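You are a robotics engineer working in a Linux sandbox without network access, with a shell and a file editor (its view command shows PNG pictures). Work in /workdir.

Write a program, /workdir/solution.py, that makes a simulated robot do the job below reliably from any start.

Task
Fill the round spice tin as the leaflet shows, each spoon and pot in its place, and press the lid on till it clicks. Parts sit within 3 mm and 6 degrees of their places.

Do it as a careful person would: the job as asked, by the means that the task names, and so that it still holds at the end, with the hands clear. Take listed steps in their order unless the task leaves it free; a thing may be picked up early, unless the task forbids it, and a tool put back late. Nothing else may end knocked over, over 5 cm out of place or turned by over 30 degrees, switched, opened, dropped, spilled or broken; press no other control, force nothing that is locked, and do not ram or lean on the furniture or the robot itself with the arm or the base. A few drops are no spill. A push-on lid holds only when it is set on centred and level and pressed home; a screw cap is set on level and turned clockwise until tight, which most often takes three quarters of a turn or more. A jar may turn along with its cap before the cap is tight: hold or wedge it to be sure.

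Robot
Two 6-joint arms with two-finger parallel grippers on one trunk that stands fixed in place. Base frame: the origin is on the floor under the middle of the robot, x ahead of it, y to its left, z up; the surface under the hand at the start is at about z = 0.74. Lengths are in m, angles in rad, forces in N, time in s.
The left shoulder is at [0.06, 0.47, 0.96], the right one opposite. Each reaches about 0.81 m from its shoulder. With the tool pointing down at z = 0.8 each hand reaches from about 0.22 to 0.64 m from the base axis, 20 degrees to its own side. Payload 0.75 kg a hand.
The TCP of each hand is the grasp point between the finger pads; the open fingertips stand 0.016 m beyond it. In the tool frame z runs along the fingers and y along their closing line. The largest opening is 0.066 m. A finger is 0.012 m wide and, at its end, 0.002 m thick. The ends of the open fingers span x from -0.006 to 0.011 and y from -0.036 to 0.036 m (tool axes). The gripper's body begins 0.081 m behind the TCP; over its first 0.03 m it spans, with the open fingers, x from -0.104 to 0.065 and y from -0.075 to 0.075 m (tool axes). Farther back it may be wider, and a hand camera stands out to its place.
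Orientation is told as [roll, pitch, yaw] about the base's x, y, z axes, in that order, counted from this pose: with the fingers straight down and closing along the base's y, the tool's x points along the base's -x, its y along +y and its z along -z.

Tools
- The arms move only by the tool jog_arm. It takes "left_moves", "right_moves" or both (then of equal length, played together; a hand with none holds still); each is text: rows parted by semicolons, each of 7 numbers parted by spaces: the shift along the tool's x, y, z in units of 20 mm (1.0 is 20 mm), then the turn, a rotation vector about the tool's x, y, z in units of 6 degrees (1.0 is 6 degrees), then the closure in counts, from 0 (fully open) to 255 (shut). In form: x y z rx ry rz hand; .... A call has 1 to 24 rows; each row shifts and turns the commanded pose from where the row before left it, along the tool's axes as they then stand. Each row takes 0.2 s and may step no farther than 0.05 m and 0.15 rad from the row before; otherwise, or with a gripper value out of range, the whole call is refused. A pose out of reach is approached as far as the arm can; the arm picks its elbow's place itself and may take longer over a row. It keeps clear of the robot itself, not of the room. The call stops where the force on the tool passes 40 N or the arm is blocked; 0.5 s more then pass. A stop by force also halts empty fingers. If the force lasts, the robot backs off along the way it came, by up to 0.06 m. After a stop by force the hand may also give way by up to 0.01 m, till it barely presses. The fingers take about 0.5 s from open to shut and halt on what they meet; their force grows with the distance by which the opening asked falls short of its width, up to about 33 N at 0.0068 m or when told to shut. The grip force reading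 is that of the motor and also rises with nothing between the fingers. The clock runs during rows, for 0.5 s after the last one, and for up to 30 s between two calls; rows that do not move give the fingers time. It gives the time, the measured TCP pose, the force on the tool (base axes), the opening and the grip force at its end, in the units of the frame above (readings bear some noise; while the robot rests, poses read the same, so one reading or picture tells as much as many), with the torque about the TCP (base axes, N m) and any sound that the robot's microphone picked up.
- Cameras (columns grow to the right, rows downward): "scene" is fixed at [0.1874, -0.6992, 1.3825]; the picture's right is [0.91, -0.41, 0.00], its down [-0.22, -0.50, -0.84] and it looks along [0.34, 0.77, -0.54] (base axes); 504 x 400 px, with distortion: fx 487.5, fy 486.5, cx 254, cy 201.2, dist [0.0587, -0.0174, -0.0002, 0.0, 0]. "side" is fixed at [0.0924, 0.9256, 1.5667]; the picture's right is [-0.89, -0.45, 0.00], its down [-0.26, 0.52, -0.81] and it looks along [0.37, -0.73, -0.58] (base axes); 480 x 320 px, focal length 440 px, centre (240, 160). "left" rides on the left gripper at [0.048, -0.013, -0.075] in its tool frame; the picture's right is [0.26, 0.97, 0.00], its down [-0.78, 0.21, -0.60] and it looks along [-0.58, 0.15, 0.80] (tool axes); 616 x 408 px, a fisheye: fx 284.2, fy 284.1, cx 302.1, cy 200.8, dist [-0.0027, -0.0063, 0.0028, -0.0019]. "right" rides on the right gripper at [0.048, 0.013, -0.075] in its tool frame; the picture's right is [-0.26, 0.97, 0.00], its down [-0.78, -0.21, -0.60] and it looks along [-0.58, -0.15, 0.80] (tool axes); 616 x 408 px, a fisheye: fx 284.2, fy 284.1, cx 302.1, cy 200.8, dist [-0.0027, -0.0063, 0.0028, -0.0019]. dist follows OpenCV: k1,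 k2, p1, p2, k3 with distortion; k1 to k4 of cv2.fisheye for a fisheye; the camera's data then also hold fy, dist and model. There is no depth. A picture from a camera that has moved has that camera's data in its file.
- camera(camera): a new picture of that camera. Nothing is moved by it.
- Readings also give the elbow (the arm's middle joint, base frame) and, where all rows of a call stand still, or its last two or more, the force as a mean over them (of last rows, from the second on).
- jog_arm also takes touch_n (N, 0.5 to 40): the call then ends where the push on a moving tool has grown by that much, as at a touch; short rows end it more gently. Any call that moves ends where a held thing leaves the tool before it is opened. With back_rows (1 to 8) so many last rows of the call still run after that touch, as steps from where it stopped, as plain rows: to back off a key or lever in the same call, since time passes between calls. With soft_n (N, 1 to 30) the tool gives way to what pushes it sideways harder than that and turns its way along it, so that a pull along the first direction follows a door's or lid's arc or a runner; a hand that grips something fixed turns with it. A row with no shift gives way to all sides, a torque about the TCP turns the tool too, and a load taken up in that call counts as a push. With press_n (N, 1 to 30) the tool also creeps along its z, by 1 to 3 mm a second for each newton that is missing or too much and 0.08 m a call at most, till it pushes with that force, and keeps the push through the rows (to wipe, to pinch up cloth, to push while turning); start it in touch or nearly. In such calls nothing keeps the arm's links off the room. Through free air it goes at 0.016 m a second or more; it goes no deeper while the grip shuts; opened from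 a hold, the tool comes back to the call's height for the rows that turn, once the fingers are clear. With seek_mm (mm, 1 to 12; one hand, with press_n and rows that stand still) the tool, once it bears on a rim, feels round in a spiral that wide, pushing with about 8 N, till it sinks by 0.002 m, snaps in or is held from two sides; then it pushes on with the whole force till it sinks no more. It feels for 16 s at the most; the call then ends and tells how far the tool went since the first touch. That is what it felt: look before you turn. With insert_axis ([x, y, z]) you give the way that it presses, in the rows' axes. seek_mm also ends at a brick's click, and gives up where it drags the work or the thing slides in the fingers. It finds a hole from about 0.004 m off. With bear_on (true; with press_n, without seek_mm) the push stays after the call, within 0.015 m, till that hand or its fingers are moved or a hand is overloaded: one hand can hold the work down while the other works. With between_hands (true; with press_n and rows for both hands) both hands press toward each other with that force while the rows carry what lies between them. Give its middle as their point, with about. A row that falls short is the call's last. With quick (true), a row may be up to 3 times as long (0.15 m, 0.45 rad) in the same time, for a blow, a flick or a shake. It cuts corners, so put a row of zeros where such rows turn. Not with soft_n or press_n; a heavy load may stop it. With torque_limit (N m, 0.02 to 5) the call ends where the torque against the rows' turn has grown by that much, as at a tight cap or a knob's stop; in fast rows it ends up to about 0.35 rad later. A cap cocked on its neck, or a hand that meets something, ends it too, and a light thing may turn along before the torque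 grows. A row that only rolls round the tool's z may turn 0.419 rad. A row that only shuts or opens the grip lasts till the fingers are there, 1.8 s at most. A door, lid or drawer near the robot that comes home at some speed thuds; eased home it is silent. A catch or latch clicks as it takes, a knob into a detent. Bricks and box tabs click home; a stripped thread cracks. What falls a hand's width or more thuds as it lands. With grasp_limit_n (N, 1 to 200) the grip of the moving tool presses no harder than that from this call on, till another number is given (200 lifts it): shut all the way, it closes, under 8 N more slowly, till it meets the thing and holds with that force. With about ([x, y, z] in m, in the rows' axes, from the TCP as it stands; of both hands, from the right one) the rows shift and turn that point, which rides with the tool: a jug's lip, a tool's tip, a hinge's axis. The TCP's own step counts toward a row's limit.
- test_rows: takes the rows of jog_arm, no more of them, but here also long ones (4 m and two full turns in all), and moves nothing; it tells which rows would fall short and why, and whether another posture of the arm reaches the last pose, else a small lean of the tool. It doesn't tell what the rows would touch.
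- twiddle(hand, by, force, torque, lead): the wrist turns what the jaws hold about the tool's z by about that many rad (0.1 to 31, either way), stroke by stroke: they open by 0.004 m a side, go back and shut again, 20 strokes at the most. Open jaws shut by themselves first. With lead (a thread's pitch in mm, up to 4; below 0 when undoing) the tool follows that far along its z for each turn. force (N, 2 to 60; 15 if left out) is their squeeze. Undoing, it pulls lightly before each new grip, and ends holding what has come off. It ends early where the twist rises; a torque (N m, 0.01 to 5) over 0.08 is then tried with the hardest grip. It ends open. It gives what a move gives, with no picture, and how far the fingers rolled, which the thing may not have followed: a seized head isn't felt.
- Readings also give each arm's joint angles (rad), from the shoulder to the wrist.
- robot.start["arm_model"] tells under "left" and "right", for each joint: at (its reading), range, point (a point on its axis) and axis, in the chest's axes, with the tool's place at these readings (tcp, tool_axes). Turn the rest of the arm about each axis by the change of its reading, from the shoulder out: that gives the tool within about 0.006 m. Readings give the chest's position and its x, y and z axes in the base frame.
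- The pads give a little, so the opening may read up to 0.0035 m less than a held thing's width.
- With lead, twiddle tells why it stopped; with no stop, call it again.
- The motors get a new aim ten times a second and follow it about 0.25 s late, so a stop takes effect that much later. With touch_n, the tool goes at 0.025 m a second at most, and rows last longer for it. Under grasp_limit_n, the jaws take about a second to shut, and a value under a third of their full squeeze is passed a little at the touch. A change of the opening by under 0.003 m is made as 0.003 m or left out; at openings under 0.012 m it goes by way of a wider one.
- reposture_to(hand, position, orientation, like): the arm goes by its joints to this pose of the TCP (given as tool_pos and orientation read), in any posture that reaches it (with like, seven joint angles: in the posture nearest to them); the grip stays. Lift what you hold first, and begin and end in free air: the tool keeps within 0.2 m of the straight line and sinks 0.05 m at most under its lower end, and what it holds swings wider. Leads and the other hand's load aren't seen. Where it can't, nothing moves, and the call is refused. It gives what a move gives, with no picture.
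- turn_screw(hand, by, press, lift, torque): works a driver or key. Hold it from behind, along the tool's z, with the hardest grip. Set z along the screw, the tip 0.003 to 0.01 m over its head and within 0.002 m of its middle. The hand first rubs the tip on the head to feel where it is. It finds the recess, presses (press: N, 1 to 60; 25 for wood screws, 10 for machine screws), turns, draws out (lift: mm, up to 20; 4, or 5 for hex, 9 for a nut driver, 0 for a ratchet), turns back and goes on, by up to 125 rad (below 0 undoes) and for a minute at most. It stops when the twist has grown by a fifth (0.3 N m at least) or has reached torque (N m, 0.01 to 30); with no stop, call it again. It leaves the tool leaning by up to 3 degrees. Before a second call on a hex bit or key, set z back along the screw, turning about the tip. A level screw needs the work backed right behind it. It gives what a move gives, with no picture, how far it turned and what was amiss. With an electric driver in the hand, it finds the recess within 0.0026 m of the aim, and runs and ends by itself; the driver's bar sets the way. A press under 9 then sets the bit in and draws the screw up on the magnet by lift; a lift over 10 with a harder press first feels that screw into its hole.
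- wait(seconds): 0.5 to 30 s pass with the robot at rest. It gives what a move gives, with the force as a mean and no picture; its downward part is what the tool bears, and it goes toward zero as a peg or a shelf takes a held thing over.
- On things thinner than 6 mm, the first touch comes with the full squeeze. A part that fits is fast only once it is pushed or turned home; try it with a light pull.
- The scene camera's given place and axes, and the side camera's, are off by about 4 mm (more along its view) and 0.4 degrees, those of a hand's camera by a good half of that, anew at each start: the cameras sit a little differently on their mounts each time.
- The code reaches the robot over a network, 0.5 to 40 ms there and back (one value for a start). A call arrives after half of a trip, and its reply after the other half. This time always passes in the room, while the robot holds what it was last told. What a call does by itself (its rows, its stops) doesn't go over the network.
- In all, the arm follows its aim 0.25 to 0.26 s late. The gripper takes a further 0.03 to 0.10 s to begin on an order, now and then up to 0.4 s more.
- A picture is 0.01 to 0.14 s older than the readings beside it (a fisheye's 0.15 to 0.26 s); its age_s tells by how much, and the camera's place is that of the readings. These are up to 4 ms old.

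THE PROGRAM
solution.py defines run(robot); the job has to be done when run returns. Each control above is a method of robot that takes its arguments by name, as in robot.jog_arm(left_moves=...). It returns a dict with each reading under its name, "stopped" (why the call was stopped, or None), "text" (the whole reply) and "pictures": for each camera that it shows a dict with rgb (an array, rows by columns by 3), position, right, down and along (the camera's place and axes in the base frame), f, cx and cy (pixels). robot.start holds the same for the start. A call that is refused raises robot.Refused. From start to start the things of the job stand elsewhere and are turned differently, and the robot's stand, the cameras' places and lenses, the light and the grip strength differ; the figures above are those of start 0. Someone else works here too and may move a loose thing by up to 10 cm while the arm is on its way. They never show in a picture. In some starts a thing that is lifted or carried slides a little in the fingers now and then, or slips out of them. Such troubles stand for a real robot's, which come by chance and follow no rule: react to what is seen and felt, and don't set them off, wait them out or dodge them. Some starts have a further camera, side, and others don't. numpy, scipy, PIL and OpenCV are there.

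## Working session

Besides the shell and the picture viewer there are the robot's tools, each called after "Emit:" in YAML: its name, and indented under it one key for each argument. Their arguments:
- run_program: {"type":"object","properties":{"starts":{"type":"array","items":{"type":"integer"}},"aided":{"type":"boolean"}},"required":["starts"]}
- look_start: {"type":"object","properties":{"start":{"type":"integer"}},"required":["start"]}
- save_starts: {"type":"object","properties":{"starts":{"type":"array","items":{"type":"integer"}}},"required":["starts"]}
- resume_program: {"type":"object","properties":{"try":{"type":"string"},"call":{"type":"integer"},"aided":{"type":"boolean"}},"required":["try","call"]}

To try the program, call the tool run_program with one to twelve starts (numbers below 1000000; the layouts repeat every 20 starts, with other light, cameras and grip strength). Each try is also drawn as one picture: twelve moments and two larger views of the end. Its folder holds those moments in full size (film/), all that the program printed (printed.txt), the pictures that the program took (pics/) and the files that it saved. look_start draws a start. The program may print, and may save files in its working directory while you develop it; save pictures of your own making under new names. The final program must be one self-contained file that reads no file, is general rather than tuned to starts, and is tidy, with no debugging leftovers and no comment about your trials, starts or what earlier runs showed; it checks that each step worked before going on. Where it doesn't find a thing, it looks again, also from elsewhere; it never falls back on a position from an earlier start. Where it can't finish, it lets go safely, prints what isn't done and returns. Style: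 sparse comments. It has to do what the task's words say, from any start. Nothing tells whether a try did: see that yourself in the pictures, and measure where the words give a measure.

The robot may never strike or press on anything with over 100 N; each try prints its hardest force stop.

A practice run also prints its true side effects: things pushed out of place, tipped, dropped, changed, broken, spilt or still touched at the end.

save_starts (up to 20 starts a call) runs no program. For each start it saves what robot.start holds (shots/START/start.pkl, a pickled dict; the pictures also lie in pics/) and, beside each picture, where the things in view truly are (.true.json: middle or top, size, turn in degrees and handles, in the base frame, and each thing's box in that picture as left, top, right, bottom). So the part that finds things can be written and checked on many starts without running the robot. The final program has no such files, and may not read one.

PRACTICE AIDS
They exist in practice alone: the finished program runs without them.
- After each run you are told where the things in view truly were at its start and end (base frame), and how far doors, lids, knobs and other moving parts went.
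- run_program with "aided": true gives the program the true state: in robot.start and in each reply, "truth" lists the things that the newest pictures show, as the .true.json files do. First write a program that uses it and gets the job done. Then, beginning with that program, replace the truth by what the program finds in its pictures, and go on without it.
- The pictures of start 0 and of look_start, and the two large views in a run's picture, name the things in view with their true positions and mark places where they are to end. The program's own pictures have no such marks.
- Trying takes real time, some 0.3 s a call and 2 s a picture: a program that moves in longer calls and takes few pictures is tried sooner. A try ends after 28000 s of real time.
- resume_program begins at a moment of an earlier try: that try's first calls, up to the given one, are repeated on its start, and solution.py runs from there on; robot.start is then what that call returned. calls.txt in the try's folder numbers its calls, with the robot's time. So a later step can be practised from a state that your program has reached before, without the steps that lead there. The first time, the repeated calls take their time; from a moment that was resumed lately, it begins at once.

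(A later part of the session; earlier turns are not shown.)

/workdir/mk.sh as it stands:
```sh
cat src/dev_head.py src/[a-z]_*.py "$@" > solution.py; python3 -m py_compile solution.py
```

```bash
cd /workdir; cat src/e_things.py; sh mk.sh ex10.py; cat ex8.py
```

```text
# ---------------------------------------------------------------- pots, spoons and lid

# How far a fit may shift and turn: a standing thing, a seated one, and a held one (along the fingers' lean, their closing line and up).
STANDING = np.array([0.006, 0.006, 0.0012, 0.02, 0.02, 0.5])
SEATED = np.array([0.001, 0.001, 0.001, 0.06, 0.06, 0.3])
HELD = np.array([0.002, 0.001, 0.003, 0.05, 0.12, 0.08])
STEP, GAPE = 0.0012, 0.01
TILTS, LEANS, AZIMUTHS = rad(np.arange(0, 64, 4)), rad(np.arange(-48, 60, 8)), rad(np.arange(0, 360, 10))


def stands(pose):
    return lean_of(pose) < rad(10)


def around(pose):
    return [pose] + [shifted(pose, d) for d in 0.003 * heading(rad(np.arange(0, 360, 60)))]


class Thing:
    """Its frame lies under its middle, z up; place is that frame's goal in the tin.

    solids are cylinders (x, y, radius, top), the first of them opaque. entry is the height over its goal at which it
    begins to go in, drop the one at which it is let go. likeness maps, over a plane, how much each spot looks like the thing's place.
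    """

    round = True
    pad = tip = np.array([0.004, 0, 0.005])
    best_tilt = 0

    def __init__(self, name, place):
        self.name, self.place = name, place
        self.pose, self.seated, self.relayed, self.tries = None, False, False, 0

    @property
    def grip_point(self):
        return self.grip_height * UP

    @property
    def screen(self):
        _, _, radius, top = self.solids[0]
        return apply(self.pose, top / 2 * UP) - top / 2 * UP, radius + 0.001, top

    def starts(self, view, pose, seated):
        return [pose]

    def likeliest(self, view, pose):
        """The pose shifted to the spot nearby that looks most like the thing's."""
        score = self.likeness(view, frame(pose[:3, 3]), 12 * STEP)[0]
        return frame(grid(frame(pose[:3, 3]), 12 * STEP, STEP).reshape(-1, 3)[score.argmax()], pose[:3, :3])

    def doubles(self, pose):
        """Other poses that look much the same."""
        return []

    def spin(self, azimuth):
        """How far fingers that close from this azimuth turn the thing."""
        return 0

    def grip_cost(self, azimuth, tilt):
        return 0.6 * (tilt - self.best_tilt) ** 2 + 10 * max(tilt - TILTS[-1], 0)

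    def grip(self, azimuth, tilt):
        """The hand's pose in the thing's frame."""
        return hand_pose(self.grip_point, azimuth, tilt) @ frame(-self.pad)

    def gripped(self, tool, opening):
        """The thing's pose once the fingers have closed on it."""
        return self.pose

    def turn_cost(self, turn):
        return 0 if self.round or abs(wrap(turn)) < 0.01 else 1 + 0.5 * abs(wrap(turn))

    def best(self, fits, ease=0.0):
        best = max(fits, key=lambda f: f.merit * min(f.count / self.least_count, 1))
        note('fit', name=self.name, T=best.pose, share=best.share, count=best.count, n=len(fits), v=best.views[0], w=best.views[-1], guess=best.guess)
        return best if best.share > self.least_share * (1 - ease) and best.count > self.least_count * (1 if best.share < 0.6 else 0.6) else None

    def fit(self, views, pose, seated=False):
        """The thing at rest near this pose, or None."""
        spread, pivot = (STANDING, self.grip_point) if self.round else (SEATED if seated else SEATED * [6, 6, 1, 1, 1, 1.6], np.zeros(3))
        starts = self.starts(views[0], pose, seated) if stands(pose) else around(pose)
        return self.best([Fit(views, self.outline(T), T, spread, self.reaches, pivot) for T in starts])

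    def fit_held(self, views, pose, free):
        """The thing in the fingers of the first view, or None; it may have slid and swung."""
        axes, at = rot(azimuth_of(views[0].tool) * UP), frame(self.grip_point)
        starts = [nudged(pose @ at, np.r_[slide * UP + shift * axes[:, 0], swing * axes[:, 1]]) @ inv(at)
                  for swing in rad([0, 8, -8]) for slide in (0, -0.004, 0.004, -0.009, -0.014) for shift in (0, -0.003, 0.003)]
        return self.best([Fit(views, self.outline(T), T, HELD, self.reaches, self.grip_point, axes) for T in starts], 0.25)

    @staticmethod
    def assign(things, spots, views):
        """A pose or None for each of these things of one kind; the first gets the one that stands farthest to a side."""
        found, thing = [], things[0]
        for _, T in spots[:len(things) + 3]:
            near = nearest(views, apply(T, thing.grip_point))
            fits = sorted(filter(None, (thing.fit([view], T) for view in near[:3])), key=lambda f: -f.merit)
            if fits and max(f.share for f in fits) > 0.5:
                pose = upright(np.r_[fits[0].pose[:2, 3], T[2, 3]], yaw_of(fits[0].pose))
                found.append((thing.evidence(near[:4], pose)[0], pose))
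        note('msg', text='assign %s %s' % (thing.name, np.round([item[0] for item in found], 2)))
        poses = [pose for merit, pose in sorted(found, key=lambda item: -item[0])[:len(things)] if merit > thing.least_evidence]
        return sorted(poses, key=lambda T: -abs(T[1, 3])) + [None] * len(things)

    def resting(self, R, spot):
        """The pose, turned like this, in which it touches the table with its middle over the spot."""
        lowest = min(R[2] @ [x, y, z] - radius * np.sin(lean_of(R)) for x, y, radius, top in self.solids for z in (0, top))
        return frame(np.r_[(spot - R @ self.middle)[:2], TABLE - lowest], R)

    def haunts(self, views):
        """Where the views agree on the thing's colour."""
        points, total, weight = box(np.arange(0.2, 0.72, 0.004), np.arange(-0.34, 0.34, 0.004), TABLE + self.levels), -1.5, 0.5
        points = points.reshape(170, -1, 3)
        for view in views:
            seen = view.sees(points) & (unit(view.eye - points)[..., 2] > 0.6)
            hue = cv2.GaussianBlur(self.hue(view), (0, 0), 140 * self.width)
            total, weight = total + seen * np.log(view.sample(view.project(points), hue) + 0.03), weight + seen
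        score, points = np.exp(total / weight).reshape(170, 130, -1), points.reshape(170, 130, -1, 3)
        return [points[s][score[s].argmax()] for s in peaks(score.max(-1) - 0.35 * score.max(), 5, 6)]

    def evidence(self, views, pose):
        """How well edges and colours bear out the thing near this pose, and where."""
        pose = Fit(views, self.outline(pose), pose, [0.004] * 3 + [0.15] * 3, (5, 3, 2), self.middle).pose
        fits = [Fit([view], self.outline(pose), pose, [0.001] * 3 + [0.02] * 3, (3, 2), self.middle) for view in views]
        edges = sum(fit.merit * fit.seen for fit in fits) / (30 + sum(fit.seen for fit in fits))
        return edges + self.colouring(views, [fit.pose for fit in fits]), pose

    def colouring(self, views, poses):
        """Reward for the thing's colour where it belongs, less a charge for that colour where it does not."""
        own, other = [], [0.5]
        for view, T in zip(views, poses):
            hue = self.hue(view)
            for values, points in zip((own, other), self.marks(apply(inv(T), view.eye))):
                if len(points):
                    values.extend(view.sample(view.project(apply(T, points)), hue)[view.sees(apply(T, points))])
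        return 0.4 * sum(own) / (len(own) + 2) - 0.3 * sum(other) / (len(other) + 1)

    def search(self, views, tin):
        """The thing's pose however it has fallen, or None. Its present pose, if any, is favoured."""
        turns = [rot(a * UP) @ rot([lean, 0, 0]) for lean in self.leans
                 for a in np.linspace(0, 2 * np.pi, 1 + int(self.bearings * abs(np.sin(lean))), endpoint=False)]
        steps, place = 0.003 * np.arange(-5, 6), tin @ self.place
        near = nearest(views, apply(place, self.middle))[:4]
        found = [self.evidence(near, T) for T in self.starts(near[0], place, True)]
        if self.pose is not None:
            found.append((self.evidence(nearest(views, apply(self.pose, self.middle))[:4], self.pose)[0] + 0.1, self.pose))
        for spot in self.haunts(views):
            near = nearest(views, spot)[:4]
            poses = [shifted(self.resting(R, spot), floor * UP) for R in turns for floor in self.floors]
            here = [self.evidence(near, T) for T in sweep(near, self.outline, poses, spot, box(steps, steps, [-0.003, 0, 0.003]))]
            found += here + [self.evidence(near, T) for T in self.doubles(max(here, key=lambda item: item[0])[1])]
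        merit, pose = max(found, key=lambda item: item[0] + 0.03 * item[1][2, 2])
        note('search', name=self.name, found=found, T=pose, merit=merit, v=nearest(views, apply(pose, self.middle))[0])
        if merit < self.least_evidence:
            return self.pose
        flat = self.laid_flat(pose)
        on_table = pose[:3, 2] @ flat[:3, 2] > 0.985 and abs(apply(pose - flat, self.middle)[2]) < 0.005
        return flat if on_table and norm((pose - tin)[:2, 3]) > TIN_RADIUS else pose

    def laid_flat(self, pose):
        """The nearest pose in which it stands or lies on the bare table."""
        side, lean = np.copysign(rad(90), pose[2, 1]), round(lean_of(pose) / rad(90))
        R = rot((np.arctan2(pose[1, 2], pose[0, 2]) + side) * UP) @ rot([lean * side, 0, 0])
        return self.resting(R, apply(pose, self.middle))

    def sits(self, tin):
        miss = gap(tin @ self.place @ frame(self.grip_point / 2), self.pose @ frame(self.grip_point / 2))
        note('sits', name=self.name, miss=miss)
        return norm(miss[:2]) < 0.003 and abs(miss[2]) < 0.005 and norm(miss[3:5]) < rad(3.5) and (self.round or abs(miss[5]) < rad(4))


class Pot(Thing):
    solids = [(0, 0, 0.0253, 0.054)]
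    width, thickness, release, grip_height, entry, drop = 0.0506, 0.0506, 0.057, 0.046, RING_HEIGHT - FLOOR, 0.001
    reaches, least_share, least_count, least_likeness = (7, 4, 3, 2), 0.45, 30, 0.9
    middle, leans, bearings, least_evidence = 0.027 * UP, rad(np.arange(0, 181, 12)), 30, 0.45
    levels, floors = np.arange(0.026, 0.12, 0.012), [0.002, 0.012, 0.056]

    def __init__(self, name, ring, tint):
        super().__init__(name + " pot", frame(RINGS[ring] + FLOOR * UP))
        self.ring, self.tint = ring, np.array(tint)

    @staticmethod
    def tint_of(rgb, white):
        """Logarithms of red over green, blue over green and green."""
        return np.log((rgb + 10) / (white + 10)) @ [[1, 0, 0], [-1, -1, 1], [0, 1, 0]]

    @staticmethod
    def tint_at(view, pose):
        points = apply(pose, np.vstack([circle(0.054 * UP, r, 16)[0] for r in (0.004, 0.008, 0.012, 0.016)]))
        return Pot.tint_of(np.median(view.sample(view.project(points))[view.sees(points)], 0), view.white)

    def unlike(self, tint):
        return norm((tint - self.tint) / [0.08 + 0.1 * abs(self.tint[0]), 0.07 + 0.3 * abs(self.tint[1]), 0.25], axis=-1)

    def hue(self, view):
        if self.name not in view.hues:
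            view.hues[self.name] = np.exp(-0.4 * self.unlike(self.tint_of(view.soft, view.white)) ** 2).astype(np.float32)
        return view.hues[self.name]

    def marks(self, eye):
        """Points that show the spice, and points of the steel cap unless the spice is as grey as that."""
        steep = unit(eye - self.middle)[2]
        side = CAP_RADIUS * heading(np.arctan2(eye[1], eye[0]) + np.linspace(-0.7, 0.7, 7))
        spice = [p + z * UP for p in side for z in (0.008, 0.02, 0.04) if abs(steep) < 0.8]
        cap = [p + 0.05 * UP for p in side if abs(steep) < 0.8]
        spice += [p for p in circle((steep > 0) * CAP_HEIGHT * UP, 0.012, 12)[0] if abs(steep) > 0.4]
        cap += [p for p in circle(CAP_HEIGHT * UP, 0.0237, 16)[0] if steep > 0.4]
        return spice, cap if norm(self.tint[:2]) > 0.15 else []

    @staticmethod
    def assign(things, spots, views):
        costs = np.full((len(things), len(spots) + len(things)), 4.0)
        for j, (score, T) in enumerate(spots):
            top = T[:3, 3] + 0.054 * UP
            tints = [Pot.tint_at(view, T) for view in views
                     if unit(view.eye - top)[2] > 0.6 and view.sees(circle(top, 0.02, 12)[0]).mean() > 0.5]
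            costs[:, j] = [pot.unlike(np.median(tints, 0)) + 4 * max(1.3 - score, 0) if tints else 9 for pot in things]
        note('costs', costs=costs, spots=spots)
        return [spots[j][1] if j < len(spots) else None for j in linear_sum_assignment(costs)[1]]

    def outline(self, pose):
        def edges(eye):
            top = [circle(CAP_HEIGHT * UP, radius, 40) for radius in (WINDOW_RADIUS, CAP_RADIUS)]
            parts = (top if eye[2] > CAP_HEIGHT else [arc(eye, CAP_RADIUS, CAP_HEIGHT, True, 40)]) + [arc(eye, CAP_RADIUS, 0.0461, True)]
            if stands(pose):
                parts += [flanks(eye, CAP_RADIUS, np.linspace(0.016, 0.052, 7))]
            else:
                parts += [flanks(eye, CAP_RADIUS, np.linspace(0.004, 0.052, 12)), arc(eye, 0.0248, 0.001, eye[2] > 0, 40)]
            return [(*part, any_edge) for part in parts]
        return edges

    def doubles(self, pose):
        return [pose @ frame(self.middle + d * UP, rot([flip, 0, 0])) @ frame(-self.middle) for flip in (0, np.pi) for d in (-0.008, 0, 0.008)]

    def loose_grips(self):
        """Hand poses that take it by its sides or its ends however it lies, each with the point and the width gripped."""
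        axis = self.pose[:3, 2]
        for azimuth, tilt in itertools.product(AZIMUTHS, LEANS):
            R = hand_pose(np.zeros(3), azimuth, tilt)[:3, :3]
            along = R[:, 1] @ axis
            if abs(along) < 0.3:
                line, point, width = unit(R[:, 1] - along * axis), self.middle - 0.019 * np.clip(1.4 * R[:, 2] @ axis, -1, 1) * UP, self.width
            elif abs(along) > 0.93:
                line, point, width = np.sign(along) * axis, self.middle - 0.014 * R[:, 2] @ self.pose[:3, :3], MAX_OPENING - GAPE
            else:
                continue
            yield frame(apply(self.pose, point), rot(np.cross(R[:, 1], line)) @ R) @ frame(-self.tip), point, width

    def likeness(self, view, T, half):
        rgb, seen = view.plan(T @ frame(CAP_HEIGHT * UP), half + 24 * STEP, STEP)
        score = roundness(rgb, seen, WINDOW_RADIUS / STEP, 0.8) + roundness(rgb, seen, CAP_RADIUS / STEP, 0.8)
        return score[24:-24, 24:-24], cv2.blur(seen.astype(np.float32), (43, 43))[24:-24, 24:-24] > 0.75

    def starts(self, view, pose, seated):
        return [pose] + around(self.likeliest(view, pose))


class Spoon(Thing):
    """Its bowl is wide along x and opens toward -y."""

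    round = False
    solids = [(0, 0, 0.005, 0.062), (-0.006, -0.0008, 0.004, 0.059), (0.006, -0.0008, 0.004, 0.059)]
    tip, best_tilt = FINGERTIP - [0, 0, 0.002], rad(28)
    width, thickness, release, grip_height, entry, drop = 0.02, 0.009, 0.027, 0.051, SOCKET_HEIGHT - FLOOR, 0.002
    reaches, least_share, least_count, least_likeness = (14, 8, 4, 2, 2), 0.37, 15, 0.15
    middle, leans, bearings, least_evidence = 0.051 * UP, rad(np.r_[66:115:12, -114:-65:12]), 60, 0.45
    levels, floors = np.arange(0.004, 0.04, 0.006), [0.001, 0.01]

    def __init__(self, socket):
        super().__init__("spoon", frame(SOCKETS[socket] + FLOOR * UP))

    @property
    def pad(self):
        return np.array([0.0033, 0, 0.001]) if stands(self.pose) else self.tip

    def loose_grips(self):
        """Hand poses that take its bowl by the edges, or its stem, however it lies, each with the point and the width gripped."""
        for azimuth, tilt, height in itertools.product(AZIMUTHS, LEANS, (self.grip_height, 0.022, 0.009)):
            T = hand_pose(apply(self.pose, height * UP), azimuth, tilt) @ frame(-self.tip)
            if abs(T[:3, 1] @ self.pose[:3, 0]) > 0.72 if height == self.grip_height else abs(T[:3, 1] @ self.pose[:3, 2]) < 0.5:
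                yield T, height * UP, self.width if height == self.grip_height else self.thickness

    def starts(self, view, pose, seated):
        spots = [pose] if seated else [pose, self.likeliest(view, pose)]
        return [T @ upright(np.zeros(3), turn) for T in spots for turn in rad(np.arange(0, 360, 45))]

    @staticmethod
    def by_edges(azimuth):
        return abs(np.cos(azimuth)) < np.cos(rad(55))

    def spin(self, azimuth):
        return 0 if self.by_edges(azimuth) else wrap(2 * azimuth) / 2

    def grip_cost(self, azimuth, tilt):
        return super().grip_cost(azimuth, tilt) + self.by_edges(azimuth) * (1.5 + 4 * np.cos(azimuth) ** 2)

    def grip(self, azimuth, tilt):
        roll = 0 if self.by_edges(azimuth) else np.sign(np.cos(azimuth)) * TOE_IN
        return hand_pose(self.grip_point, azimuth, tilt) @ frame(R=rot([roll, 0, 0])) @ frame(-self.pad)

    def gripped(self, tool, opening):
        """The bowl's rim comes to lie flat on a finger, unless the fingers have caught it by its edges."""
        if opening > self.thickness + 0.003:
            return self.pose
        face = tool[:3, :3] @ [0, np.sign(self.pose[:3, 1] @ tool[:3, 1]) * np.cos(TOE_IN), -np.sin(TOE_IN)]
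        stem = unit(self.pose[:3, 2] - face * (self.pose[:3, 2] @ face))
        return frame(apply(self.pose, self.grip_point), np.c_[np.cross(face, stem), face, stem]) @ frame(-self.grip_point)

    @staticmethod
    def stem(eye, low, high):
        z = np.arange(max(low, 0.002), high, 0.002)
        parts = [flanks(eye, np.interp(z, [0.027, 0.039], [0.0033, 0.00225]), z)] + [arc(eye, 0.003, 0, True, 16)] * int(low <= 0)
        return [np.vstack(part) for part in zip(*parts)]

    def outline(self, pose):
        centre, axes = np.array([0, -0.0033, 0.051]), np.array([0.00965, 0.0077, 0.00965])

        def edges(eye):
            points, along = self.stem(eye, TABLE + REST_HEIGHT - pose[2, 3] if lean_of(pose) < 0.5 else 0, 0.039)
            e, d = (eye - centre) / axes, unit((points - eye) / axes)
            clear = norm(e - (d @ e)[:, None] * d, axis=1) > 1.1
            return [(*shell(eye, centre, axes), leaves_brass), (points[clear], along[clear], leaves_brass)]
        return edges

    def fit_held(self, views, pose, free):
        """By the stem alone, since the fingers hide the bowl; its end counts only while it hangs free."""
        axes, at = rot(azimuth_of(views[0].tool) * UP), frame(self.grip_point)
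        low, spread = (0, HELD) if free else (0.016, HELD * [1, 1, 0.1, 1, 1, 1])
        starts = [nudged(pose @ at, np.r_[slide * UP, swing * axes[:, 1]]) @ inv(at)
                  for swing in rad([0, 8, -8, 16, -16]) for slide in ([0, -0.005] if free else [0])]
        return self.best([Fit(views, lambda eye: [(*self.stem(eye, low, 0.037), leaves_brass)], T, spread, self.reaches, self.grip_point, axes)
                          for T in starts])

    def likeness(self, view, T, half):
        rgb, seen = view.plan(T @ frame(self.grip_point), half, STEP)
        return cv2.GaussianBlur(small_brass(rgb, 21), (0, 0), 2.5), cv2.erode(seen.astype(np.uint8), disc(21)) > 0

    def hue(self, view):
        if self.name not in view.hues:
            view.hues[self.name] = np.minimum(small_brass(view.soft, 31) / 0.25, 1)
        return view.hues[self.name]

    def marks(self, eye):
        """Points on the spoon, and points beside it."""
        z = np.arange(0.004, 0.06, 0.004)
        return z[:, None] * UP, flanks(eye, np.where(z < 0.038, 0.007, 0.014), z)[0]


class Lid(Thing):
    solids = [(0, 0, 0.014, 0.064), (0, 0, 0.1035, 0.039)]
    width, thickness, release, grip_height, entry, drop = 0.0276, 0.0276, 0.045, 0.056, 0.012, 0.002
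    reaches, least_share, least_count, least_likeness = (12, 7, 4, 2, 2), 0.3, 30, 0.4
    middle, leans, bearings, least_evidence = 0.03 * UP, rad(np.arange(0, 30, 3)), 110, 0.25
    floors = [0.002, 0.013, 0.024, 0.035]

    def __init__(self):
        super().__init__("lid", frame(0.0345 * UP))

    def outline(self, pose):
        return self.edges

    @staticmethod
    def edges(eye):
        return [(*circle(0.039 * UP, 0.1027, 120), any_edge), (*circle(0.0045 * UP, 0.1035, 120), dark_line),
                (*flanks(eye, 0.0138, np.linspace(0.052, 0.061, 5)), any_edge),
                (*arc(eye, 0.0109, 0.039, True, 24), any_edge), (*arc(eye, 0.0134, 0.064, False, 24), any_edge)]

    def likeness(self, view, T, half):
        plans = [view.plan(T @ frame(z * UP), half, STEP) for z in (0.0045, 0.039)]
        score = sum(roundness(rgb, seen, 0.103 / STEP, 1.5) for rgb, seen in plans)
        return score, cv2.blur(plans[0][1].astype(np.float32), (171, 171)) > 0.55

    def haunts(self, views):
        for view in views:
            view.screens = []
        return [T[:3, 3] + 0.05 * UP for _, T in spots_of(self, views, 8) if abs(T[1, 3]) < 0.3][:4]

    def colouring(self, views, poses):
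        return 0


def leaflet():
    """The parts in the leaflet's order."""
    return [Spoon(1), Spoon(0), Pot("salt", 0, (0.02, 0, 0.47)),
            Pot("cardamom", 3, (-0.21, -0.5, 0.03)), Pot("turmeric", 2, (0.27, -0.85, 0.15)), Pot("chilli", 1, (0.84, -0.12, -0.55)),
            Pot("coriander", 6, (0.14, -0.29, 0.17)), Pot("pepper", 5, (0.03, -0.04, -0.62)), Pot("cumin", 4, (0.26, -0.26, -0.44)), Lid()]


def spots_of(thing, views, count):
    """Where the views agree on a thing like this, standing on the table: (likeness, pose), best first."""
    area, half = frame([0.54, 0, TABLE + REST_PLATE * isinstance(thing, Spoon)]), 330 * STEP
    points, total, weight = grid(area, half, STEP), 0, 0
    for view in views:
        score, seen = thing.likeness(view, area, half)
        steep = seen & (norm(points[..., :2] - view.eye[:2], axis=-1) < 1.3 * (view.eye[2] - TABLE - 0.05))
        total = total + steep * cv2.dilate(score, np.ones((5, 5), np.uint8))
        weight = weight + steep
    score = cv2.GaussianBlur((total / (weight + 0.5)).astype(np.float32), (0, 0), 1.5)
    return [(score[s], frame(points[s])) for s in peaks(score - thing.least_likeness, 15, count)]


_run=run
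def run(robot):
    try: _run(Spy(robot))
    finally: dump()
```

Emit:
run_program:
  starts: [63,65,66,68]
  aided: true

```text
start 63: the program ran to its end; ended at 2296 s after 1296 calls; force stops 0; side effects: none; picture: runs/034_start63/film.png
truly, at the start (base frame, m): spice tin middle [0.411, -0.119, 0.762], turned -78.0 degrees; salt pot middle [0.396, 0.145, 0.767], turned 105.0 degrees; chilli pot middle [0.534, 0.048, 0.767], turned 80.0 degrees; turmeric pot middle [0.301, 0.126, 0.767], turned 86.0 degrees; cardamom pot middle [0.328, 0.047, 0.767], turned 91.0 degrees; cumin pot middle [0.558, 0.143, 0.767], turned 80.0 degrees; pepper pot middle [0.447, 0.046, 0.767], turned 100.0 degrees; coriander pot middle [0.479, 0.141, 0.767], turned 80.0 degrees; spice spoon middle [0.661, 0.125, 0.779], turned -86.0 degrees; spice spoon middle [0.666, 0.055, 0.779], turned -86.0 degrees; spice tin lid middle [0.649, -0.115, 0.772], turned 90.0 degrees; mister pump middle [0.409, 0.215, 0.817], turned -90.0 degrees; mister cap middle [0.33, 0.225, 0.765], turned 90.0 degrees; kulfi cone middle [0.426, -0.319, 0.764], turned -90.0 degrees; cone lid middle [0.317, -0.33, 0.75], turned 90.0 degrees; spray button middle [0.33, 0.288, 0.756], turned -90.0 degrees
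truly, at the end (base frame, m): spice tin middle [0.394, -0.12, 0.762], turned -77.0 degrees; salt pot middle [0.394, -0.121, 0.771], turned -144.0 degrees; chilli pot middle [0.409, -0.184, 0.771], turned -74.0 degrees; turmeric pot middle [0.457, -0.138, 0.771], turned -53.0 degrees; cardamom pot middle [0.441, -0.076, 0.771], turned 1.0 degrees; cumin pot middle [0.378, -0.058, 0.771], turned -45.0 degrees; pepper pot middle [0.333, -0.101, 0.771], turned 95.0 degrees; coriander pot middle [0.347, -0.166, 0.771], turned 152.0 degrees; spice spoon middle [0.319, -0.138, 0.775], turned -78.0 degrees; spice spoon middle [0.373, -0.195, 0.775], turned -76.0 degrees; spice tin lid middle [0.394, -0.12, 0.806], turned 33.0 degrees; mister pump middle [0.412, 0.216, 0.817], turned -84.0 degrees; mister bottle middle [0.39, 0.362, 0.81], turned -90.0 degrees; kulfi cone middle [0.426, -0.319, 0.764], turned -90.0 degrees; spray button middle [0.33, 0.288, 0.756], turned -90.0 degrees; cone lid middle [0.317, -0.33, 0.75], turned 90.0 degrees
! spoon slip sp- sp+ sp- ! spoon is not in its place sp- ! right arm was stopped: stopped in row 4 (right hand): held thing left  sp- sp- sp+ ! right arm was stopped: stopped in row 15 (right hand): held thing left sa- ! salt pot is not where it was sa- ! salt pot is not where it was sa+ ca+ tu+ ch+ co- co+ ! pepper pot did not go in pe+ cu+ sp+ li+ The tin is filled and its lid has clicked home.

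start 65: the program ran to its end; ended at 1253 s after 622 calls; force stops 0; side effects: none; picture: runs/034_start65/film.png
truly, at the start (base frame, m): spice tin middle [0.391, -0.125, 0.762], turned -93.0 degrees; salt pot middle [0.403, 0.143, 0.767], turned 106.0 degrees; chilli pot middle [0.524, 0.029, 0.767], turned 75.0 degrees; turmeric pot middle [0.312, 0.139, 0.767], turned 79.0 degrees; cardamom pot middle [0.319, 0.028, 0.767], turned 117.0 degrees; cumin pot middle [0.554, 0.142, 0.767], turned 95.0 degrees; pepper pot middle [0.406, 0.059, 0.767], turned 74.0 degrees; coriander pot middle [0.48, 0.141, 0.767], turned 77.0 degrees; spice spoon middle [0.685, 0.141, 0.779], turned -95.0 degrees; spice spoon middle [0.68, 0.071, 0.779], turned -95.0 degrees; spice tin lid middle [0.649, -0.136, 0.772], turned 91.0 degrees; mister pump middle [0.409, 0.215, 0.817], turned -90.0 degrees; mister cap middle [0.33, 0.225, 0.765], turned 90.0 degrees; spray button middle [0.33, 0.288, 0.756], turned -90.0 degrees; mister collar middle [0.41, 0.28, 0.76], turned 90.0 degrees; mister board middle [0.375, 0.3, 0.786], turned -90.0 degrees
truly, at the end (base frame, m): spice tin middle [0.39, -0.125, 0.762], turned -93.0 degrees; salt pot middle [0.403, 0.143, 0.767], turned 106.0 degrees; chilli pot middle [0.387, -0.189, 0.771], turned -13.0 degrees; turmeric pot middle [0.312, 0.139, 0.767], turned 79.0 degrees; cardamom pot middle [0.319, 0.028, 0.767], turned 117.0 degrees; cumin pot middle [0.394, -0.06, 0.771], turned -28.0 degrees; pepper pot middle [0.406, 0.059, 0.767], turned 74.0 degrees; coriander pot middle [0.48, 0.141, 0.767], turned 77.0 degrees; spice spoon middle [0.637, 0.036, 0.744], turned -22.0 degrees; spice spoon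 middle [0.349, -0.19, 0.775], turned -94.0 degrees; spice tin lid middle [0.649, -0.136, 0.772], turned 91.0 degrees; mister pump middle [0.409, 0.215, 0.817], turned -90.0 degrees; mister bottle middle [0.39, 0.362, 0.81], turned -90.0 degrees; spray button middle [0.33, 0.288, 0.756], turned -90.0 degrees; kulfi cone middle [0.426, -0.319, 0.764], turned -90.0 degrees; cone lid middle [0.317, -0.33, 0.75], turned 90.0 degrees
! spoon slip sp- sp+ ! left arm was stopped: stopped in row 2 (left hand): held thing left to sp- sp- ! no grip was found for spoon ! no grip was found for spoon ! no grip was found for spoon ! no grip was found for spoon ! no grip was found for spoon ! no grip was found for spoon ! no grip was found for spoon Not done: spoon is not in its place; salt pot is not in its place; car

start 66: the program ran to its end; ended at 1448 s after 886 calls; force stops 0; side effects: none; picture: runs/034_start66/film.png
truly, at the start (base frame, m): spice tin middle [0.404, -0.112, 0.762], turned -98.0 degrees; salt pot middle [0.41, 0.127, 0.767], turned 97.0 degrees; chilli pot middle [0.486, 0.053, 0.767], turned 102.0 degrees; turmeric pot middle [0.331, 0.135, 0.767], turned 99.0 degrees; cardamom pot middle [0.318, 0.048, 0.767], turned 107.0 degrees; cumin pot middle [0.56, 0.116, 0.767], turned 84.0 degrees; pepper pot middle [0.404, 0.045, 0.767], turned 94.0 degrees; coriander pot middle [0.484, 0.142, 0.767], turned 88.0 degrees; spice spoon middle [0.677, 0.136, 0.779], turned -106.0 degrees; spice spoon middle [0.658, 0.069, 0.779], turned -106.0 degrees; spice tin lid middle [0.641, -0.12, 0.772], turned 88.0 degrees; mister pump middle [0.409, 0.215, 0.817], turned -90.0 degrees; mister cap middle [0.33, 0.225, 0.765], turned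 90.0 degrees; spray button middle [0.33, 0.288, 0.756], turned -90.0 degrees; mister collar middle [0.41, 0.28, 0.76], turned 90.0 degrees; mister board middle [0.375, 0.3, 0.786], turned -90.0 degrees
truly, at the end (base frame, m): spice tin middle [0.4, -0.115, 0.762], turned -96.0 degrees; salt pot middle [0.4, -0.114, 0.771], turned -30.0 degrees; chilli pot middle [0.394, -0.178, 0.771], turned -160.0 degrees; turmeric pot middle [0.453, -0.151, 0.771], turned -48.0 degrees; cardamom pot middle [0.459, -0.088, 0.771], turned -9.0 degrees; cumin pot middle [0.407, -0.051, 0.771], turned -33.0 degrees; pepper pot middle [0.349, -0.077, 0.771], turned 59.0 degrees; coriander pot middle [0.341, -0.142, 0.771], turned -109.0 degrees; spice spoon middle [0.356, -0.178, 0.775], turned -97.0 degrees; spice spoon middle [0.323, -0.107, 0.775], turned -97.0 degrees; spice tin lid middle [0.4, -0.115, 0.806], turned 33.0 degrees; mister pump middle [0.409, 0.215, 0.817], turned -90.0 degrees; mister bottle middle [0.39, 0.362, 0.81], turned -90.0 degrees; spray button middle [0.33, 0.288, 0.756], turned -90.0 degrees; cone lid middle [0.317, -0.33, 0.75], turned 90.0 degrees; mister cap middle [0.33, 0.225, 0.765], turned 90.0 degrees
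sp- sp- sp+ ! spoon slip ! spoon is not where it was sp- sp- sp- sp- sp- sp+ sa+ ca+ tu+ ch- ch+ co- co+ pe+ cu+ li+ The tin is filled and its lid has clicked home.

start 68: the program ran to its end; ended at 1227 s after 617 calls; force stops 0; side effects: none; picture: runs/034_start68/film.png
truly, at the start (base frame, m): spice tin middle [0.394, -0.115, 0.762], turned -90.0 degrees; salt pot middle [0.403, 0.112, 0.767], turned 86.0 degrees; chilli pot middle [0.534, 0.046, 0.767], turned 121.0 degrees; turmeric pot middle [0.325, 0.12, 0.767], turned 80.0 degrees; cardamom pot middle [0.307, 0.039, 0.767], turned 79.0 degrees; cumin pot middle [0.558, 0.138, 0.767], turned 83.0 degrees; pepper pot middle [0.434, 0.041, 0.767], turned 89.0 degrees; coriander pot middle [0.483, 0.122, 0.767], turned 92.0 degrees; spice spoon middle [0.646, 0.127, 0.779], turned -65.0 degrees; spice spoon middle [0.675, 0.064, 0.779], turned -65.0 degrees; spice tin lid middle [0.628, -0.133, 0.772], turned 93.0 degrees; mister pump middle [0.409, 0.215, 0.817], turned -90.0 degrees; mister cap middle [0.33, 0.225, 0.765], turned 90.0 degrees; spray button middle [0.33, 0.288, 0.756], turned -90.0 degrees; mister collar middle [0.41, 0.28, 0.76], turned 90.0 degrees; mister board middle [0.375, 0.3, 0.786], turned -90.0 degrees
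truly, at the end (base frame, m): spice tin middle [0.389, -0.122, 0.762], turned -88.0 degrees; salt pot middle [0.403, 0.112, 0.767], turned 86.0 degrees; chilli pot middle [0.391, -0.187, 0.771], turned 48.0 degrees; turmeric pot middle [0.325, 0.12, 0.767], turned 80.0 degrees; cardamom pot middle [0.307, 0.039, 0.767], turned 79.0 degrees; cumin pot middle [0.558, 0.138, 0.767], turned 83.0 degrees; pepper pot middle [0.434, 0.041, 0.767], turned 89.0 degrees; coriander pot middle [0.483, 0.122, 0.767], turned 92.0 degrees; spice spoon middle [0.37, -0.072, 0.757], turned -21.0 degrees; spice spoon middle [0.352, -0.191, 0.775], turned -85.0 degrees; spice tin lid middle [0.628, -0.133, 0.772], turned 93.0 degrees; mister pump middle [0.409, 0.215, 0.817], turned -90.0 degrees; mister bottle middle [0.39, 0.362, 0.81], turned -90.0 degrees; spray button middle [0.33, 0.288, 0.756], turned -90.0 degrees; mister cap middle [0.33, 0.225, 0.765], turned 90.0 degrees; kulfi cone middle [0.426, -0.319, 0.764], turned -90.0 degrees
! spoon slip sp- sp+ sp- sp- sp- ! spoon was not seen in hand ! right arm was stopped: stopped in row 15 (right hand): held thing left ! spoon is not where it was ! spoon is not where it was ! spoon is not where it was ! spoon is not where it was ! spoon is not where it was Not done: spoon is not in its place; salt pot is not in its place; car
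```

```bash
cd /workdir; cat lv.py; python3 lv.py 034_start68 t | tail -60 | cut -c1-200
```

```text
# usage: lv.py run [text from to] | [pic i j k ...]
from lab import *
import lab
lab.note=lambda *a,**k:0
def tru(TR,name,T):
    c=apply(T,[0,0,{'spoon':.031,'lid':.032,'spice tin':.022}.get(name,.027)]); t=[t for t in TR if t['name'].endswith(name)]
    if not t: return ''
    t=min(t,key=lambda t:norm(c-t['centre'])); return '| err %s yaw %d tilt %d'%((c-t['centre'])*1e3,t['yaw'],t['tilt'])
def txt(L,a=0,b=10**9,calls=False):
    n=0; TR=[]; np.set_printoptions(precision=1)
    for i,e in enumerate(L):
        t=e['tag']
        if t=='call': n=e['n']
        if t=='call' and e['r'].get('truth'): TR=e['r']['truth']
        if not a<=i<b: continue
        P=lambda T:'%s yaw %.0f lean %.1f'%(T[:3,3]*1e3,deg(yaw_of(T)),deg(lean_of(T)))
        if t=='call':
            r=e['r']
            if calls or r.get('stopped') or 'sound' in r.get('text','').lower() or 'hear' in r.get('text',''):
                h='left' if 'left_moves' in e['kw'] else 'right'
                print(i,'#',n,e['name'],h,round(r.get('time',0),1),r.get('stopped'),np.array(r.get(h+'_tool_pos',0))*1e3,np.array(r.get(h+'_force',0)),r.get(h+'_opening'),[r[k] for k in r if 'sound' in k])
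        elif t=='fit': print(i,'#',n,'fit',e['name'],'%.2f/%d n%d'%(e['share'],e['count'],e['n']),P(e['T']),'d',(e['T'][:3,3]-e['guess'][:3,3])*1e3,tru(TR,e['name'],e['T']))
        elif t=="tin" and (calls or e["share"]<.5): print(i,'#',n,'tin','%.2f/%d'%(e['share'],e['count']),P(e['T']),tru(TR,'spice tin',e['T']))
        elif t=='plan': print(i,'#',n,'PLAN',e['name'],e['h'],'merit %.1f tilt %.0f az %.0f -> %.0f tilt %.0f'%(e['merit'],deg(tilt_of(e['start'])),deg(azimuth_of(e['start'])),deg(azimuth_of(e['end'])),deg(tilt_of(e['end']))))
        elif t=='gripped': print(i,'#',n,'gripped',e['opening'])
        elif t=='down': print(i,'#',n,'down',e['miss']*1e3,'lean %.1f'%deg(e['lean']))
        elif t=='sits': print(i,'#',n,'SITS',e['name'],e['miss'][:3]*1e3,deg(e['miss'][3:]))
        elif t=='calib': print(i,'#',n,'calib',P(e['tin']),np.abs(e['misses']).mean(0))
        elif t=='search': print(i,'#',n,'SEARCH',e['name'],'%.2f'%e['merit'],P(e['T']),tru(TR,e['name'],e['T']))
        elif t=='msg': print(i,'#',n,'MSG',e['text'])
def pic(L,idx,out='v/a.png',cols=3):
    ims=[]
    for i in idx:
        e=L[i]; v=e['v']
        if e['tag'] in('fit','search'):
            th=[t for t in leaflet() if t.name==e['name']][0]; T=e['T']
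            r={'spoon':(77,51),'lid':(308,204)}.get(th.name,(154,102)); im,d=big(v,v.project(apply(T,th.grip_point*(.65 if th.name=='spoon' else 1))),r,308/r[0],.75); O=th.outline(T)
        else: im,d=big(v,s=1,g=.75); T=e.get('T'); O=tin_outline
        if T is not None:
            for p,_,_ in O(apply(inv(T),v.eye)):
                if len(p): d(v.project(apply(T,p)),(255,0,255),1)
        cv2.putText(im,str(i),(5,20),0,.7,(255,255,0),2); ims.append(im)
    mont(ims,out,min(cols,len(ims)))
if __name__=='__main__':
    m=sys.argv[2] if len(sys.argv)>2 else 't'; L=load(sys.argv[1],None if m=='p' else ['x']); a=[int(x) for x in sys.argv[3:]]
    if m=='p': pic(L,a)
    else: txt(L,*a,calls=m=='c')
702 # 479 fit spoon 0.31/26 n7 [370.3 -44.6 753.2] yaw 11 lean 76.6 d [-5.9 -2.1 -0.3] | err [ 6.3 -2.1  3.4] yaw -21 tilt 106
703 # 479 MSG the spoon is not where it was
711 # 484 tin 0.21/63 [ 458.6 -151.1  738. ] yaw -82 lean 0.4 | err [ 69.6 -29.   -2. ] yaw -88 tilt 0
712 # 484 tin 0.00/0 [489.2 132.1 740.5] yaw -62 lean 0.1 | err [100.2 254.1   0.5] yaw -88 tilt 0
713 # 484 tin 0.23/47 [ 342.4 -156.4  739.6] yaw -85 lean 0.0 | err [-46.6 -34.4  -0.4] yaw -88 tilt 0
747 # 516 MSG assign spoon []
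749 # 516 fit lid 0.65/122 n1 [ 632.1 -133.2  739.7] yaw 0 lean 0.1 d [ 2.1  1.2 -0.3] | err [ 4.1 -0.3 -0.3] yaw 93 tilt 0
750 # 516 fit lid 0.59/137 n1 [ 631.9 -132.6  740.1] yaw -0 lean 0.7 d [1.9 1.8 0.1] | err [3.8 0.  0.1] yaw 93 tilt 0
751 # 516 fit lid 0.56/130 n1 [ 631.8 -133.3  740.4] yaw -0 lean 0.1 d [1.8 1.1 0.4] | err [ 3.8 -0.3  0.4] yaw 93 tilt 0
752 # 516 fit lid 0.17/39 n1 [589.3 296.2 740.3] yaw 2 lean 1.0 d [-2.3 -6.2  0.3] | err [-38.8 428.7   0.3] yaw 93 tilt 0
753 # 516 fit lid 0.13/25 n1 [584.8 301.  739.8] yaw 1 lean 0.7 d [-6.8 -1.4 -0.2] | err [-43.6 434.   -0.2] yaw 93 tilt 0
754 # 516 fit lid 0.12/34 n1 [591.3 294.1 740.2] yaw -9 lean 3.1 d [-0.3 -8.3  0.2] | err [-38.2 426.3   0.2] yaw 93 tilt 0
755 # 516 fit lid 0.14/32 n1 [589.9 259.  740.2] yaw 1 lean 0.6 d [-1.7 -0.2  0.2] | err [-38.3 391.8   0.2] yaw 93 tilt 0
756 # 516 fit lid 0.17/47 n1 [602.  269.6 740.7] yaw 6 lean 1.4 d [10.4 10.4  0.7] | err [-25.2 402.8   0.7] yaw 93 tilt 0
757 # 516 fit lid 0.09/19 n1 [592.7 253.4 739.8] yaw -21 lean 2.2 d [ 1.1 -5.8 -0.2] | err [-36.4 385.9  -0.3] yaw 93 tilt 0
758 # 516 MSG assign lid [0.5]
759 # 516 SEARCH spoon 0.68 [ 376.1 -102.8  762.1] yaw 1 lean 98.4 | err [ 5.3 -0.1  0.6] yaw -21 tilt 106
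761 # 516 PLAN prop right merit -6.2 tilt 8 az 90 -> 150 tilt 32
768 # 522 fit spoon 0.37/27 n7 [ 377.6 -106.4  762. ] yaw 5 lean 100.5 d [ 4.5 -3.6 -0.2] | err [ 4.5 -4.1 -0.7] yaw -21 tilt 106
769 # 522 MSG the spoon is not where it was
777 # 527 tin 0.19/58 [ 456.3 -152.8  739.7] yaw -83 lean 0.1 | err [ 67.3 -30.8  -0.3] yaw -88 tilt 0
778 # 527 tin 0.02/1 [492.4 132.2 741.8] yaw -64 lean 0.3 | err [103.4 254.3   1.8] yaw -88 tilt 0
779 # 527 tin 0.44/83 [ 338.3 -156.2  739. ] yaw -88 lean 0.2 | err [-50.6 -34.1  -1. ] yaw -88 tilt 0
813 # 559 MSG assign spoon []
815 # 559 fit lid 0.65/131 n1 [ 632.  -133.1  739.8] yaw 0 lean 0.2 d [ 2.   0.1 -0.2] | err [ 4.  -0.2 -0.2] yaw 93 tilt 0
816 # 559 fit lid 0.59/148 n1 [ 631.9 -132.4  739.8] yaw -0 lean 0.5 d [ 1.9  0.8 -0.2] | err [ 3.8  0.3 -0.2] yaw 93 tilt 0
817 # 559 fit lid 0.66/154 n1 [ 631.3 -132.7  739. ] yaw -0 lean 0.4 d [ 1.3  0.5 -1. ] | err [ 3.1  0.4 -1. ] yaw 93 tilt 0
818 # 559 fit lid 0.15/32 n1 [588.  295.5 739.9] yaw -1 lean 0.2 d [ 2.4 -0.9 -0.1] | err [-40.1 428.6  -0.1] yaw 93 tilt 0
819 # 559 fit lid 0.17/47 n1 [591.2 295.9 741.1] yaw -4 lean 3.1 d [ 5.6 -0.5  1.1] | err [-38.4 428.3   1. ] yaw 93 tilt 0
820 # 559 fit lid 0.18/48 n1 [590.2 293.8 740.6] yaw -4 lean 3.4 d [ 4.6 -2.6  0.6] | err [-39.5 425.9   0.5] yaw 93 tilt 0
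821 # 559 fit lid 0.12/26 n1 [387.6 296.2 739.8] yaw 2 lean 1.0 d [ 3.6  3.4 -0.2] | err [-241.   429.2   -0.2] yaw 93 tilt 0
822 # 559 fit lid 0.09/15 n1 [384.8 292.6 739.8] yaw -3 lean 1.5 d [ 0.8 -0.2 -0.2] | err [-242.6  426.2   -0.3] yaw 93 tilt 0
823 # 559 fit lid 0.13/12 n1 [392.6 305.2 740.2] yaw 5 lean 0.8 d [ 8.6 12.4  0.2] | err [-235.7  437.9    0.2] yaw 93 tilt 0
824 # 559 fit lid 0.14/27 n1 [635.4 296.3 740.9] yaw 1 lean 0.5 d [7.8 3.5 0.9] | err [  7.7 429.3   0.9] yaw 93 tilt 0
825 # 559 fit lid 0.11/19 n1 [620.4 294.7 739.8] yaw -0 lean 0.3 d [-7.2  1.9 -0.2] | err [ -7.4 427.7  -0.2] yaw 93 tilt 0
826 # 559 fit lid 0.20/37 n1 [629.8 296.5 740.2] yaw -0 lean 1.3 d [2.2 3.7 0.2] | err [  2.  428.8   0.2] yaw 93 tilt 0
827 # 559 MSG assign lid [0.51]
828 # 559 SEARCH spoon 0.65 [ 379.  -101.8  763. ] yaw -173 lean 101.5 | err [ 4.6  0.3 -0.2] yaw -21 tilt 106
830 # 559 PLAN prop right merit -6.2 tilt 0 az -60 -> 20 tilt -16
837 # 565 fit spoon 0.42/36 n7 [ 377.  -101.9  763.1] yaw -174 lean 101.0 d [-3.5 -2.8  0.1] | err [3.5 0.3 0.1] yaw -21 tilt 106
842 # 569 fit spoon 0.37/63 n7 [ 377.2 -102.3  763.2] yaw -175 lean 101.7 d [-1.3  2.3  0.1] | err [ 3.6 -0.1 -0.1] yaw -21 tilt 106
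843 # 569 MSG the spoon is not where it was
852 # 575 tin 0.23/70 [ 458.7 -151.1  737.5] yaw -82 lean 0.3 | err [ 69.7 -29.1  -2.5] yaw -88 tilt 0
853 # 575 tin 0.05/3 [486.8 134.  740.5] yaw -61 lean 0.2 | err [ 97.8 256.1   0.5] yaw -88 tilt 0
854 # 575 tin 0.24/54 [ 401.9 -186.4  740.4] yaw -82 lean 0.0 | err [ 12.9 -64.4   0.4] yaw -88 tilt 0
888 # 607 MSG assign spoon []
890 # 607 fit lid 0.63/132 n1 [ 631.9 -133.3  740. ] yaw 0 lean 0.1 d [ 1.9  1.1 -0. ] | err [ 3.9 -0.3 -0. ] yaw 93 tilt 0
891 # 607 fit lid 0.61/131 n1 [ 631.9 -132.5  740.2] yaw -1 lean 0.8 d [1.9 1.9 0.2] | err [3.7 0.1 0.2] yaw 93 tilt 0
892 # 607 fit lid 0.59/132 n1 [ 631.6 -133.4  740.4] yaw 0 lean 0.1 d [1.6 1.  0.4] | err [ 3.5 -0.5  0.4] yaw 93 tilt 0
893 # 607 fit lid 0.14/31 n1 [587.9 296.8 740.3] yaw -0 lean 0.5 d [ 2.3 -3.2  0.3] | err [-40.3 429.5   0.3] yaw 93 tilt 0
894 # 607 fit lid 0.15/29 n1 [586.8 299.2 740.5] yaw 2 lean 2.2 d [ 1.2 -0.8  0.5] | err [-42.3 431.7   0.5] yaw 93 tilt 0
895 # 607 fit lid 0.16/44 n1 [590.5 298.1 740.6] yaw -2 lean 3.2 d [ 4.9 -1.9  0.6] | err [-39.  430.2   0.6] yaw 93 tilt 0
896 # 607 fit lid 0.12/25 n1 [589.4 266.3 740.2] yaw 5 lean 1.2 d [ 5.  -0.1  0.2] | err [-39.2 398.9   0.2] yaw 93 tilt 0
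897 # 607 fit lid 0.14/39 n1 [589.7 280.1 741.1] yaw -18 lean 2.8 d [ 5.3 13.7  1.1] | err [-39.9 413.1   1.1] yaw 93 tilt 0
898 # 607 fit lid 0.13/36 n1 [589.3 271.3 741.1] yaw -8 lean 5.0 d [4.9 4.9 1.1] | err [-40.4 402.1   1. ] yaw 93 tilt 0
899 # 607 MSG assign lid [0.52]
900 # 607 SEARCH spoon 0.55 [374.4 -43.  752.7] yaw -2 lean 79.5 | err [ 3.9 -1.5  1.4] yaw -21 tilt 106
902 # 607 PLAN spoon right merit -11.8 tilt -40 az -90 -> -73 tilt 40
909 # 613 fit spoon 0.26/22 n7 [377.7 -40.1 752.8] yaw -5 lean 79.3 d [1.8 0.3 0. ] | err [5.5 1.5 1.5] yaw -21 tilt 106
910 # 613 MSG the spoon is not where it was
```

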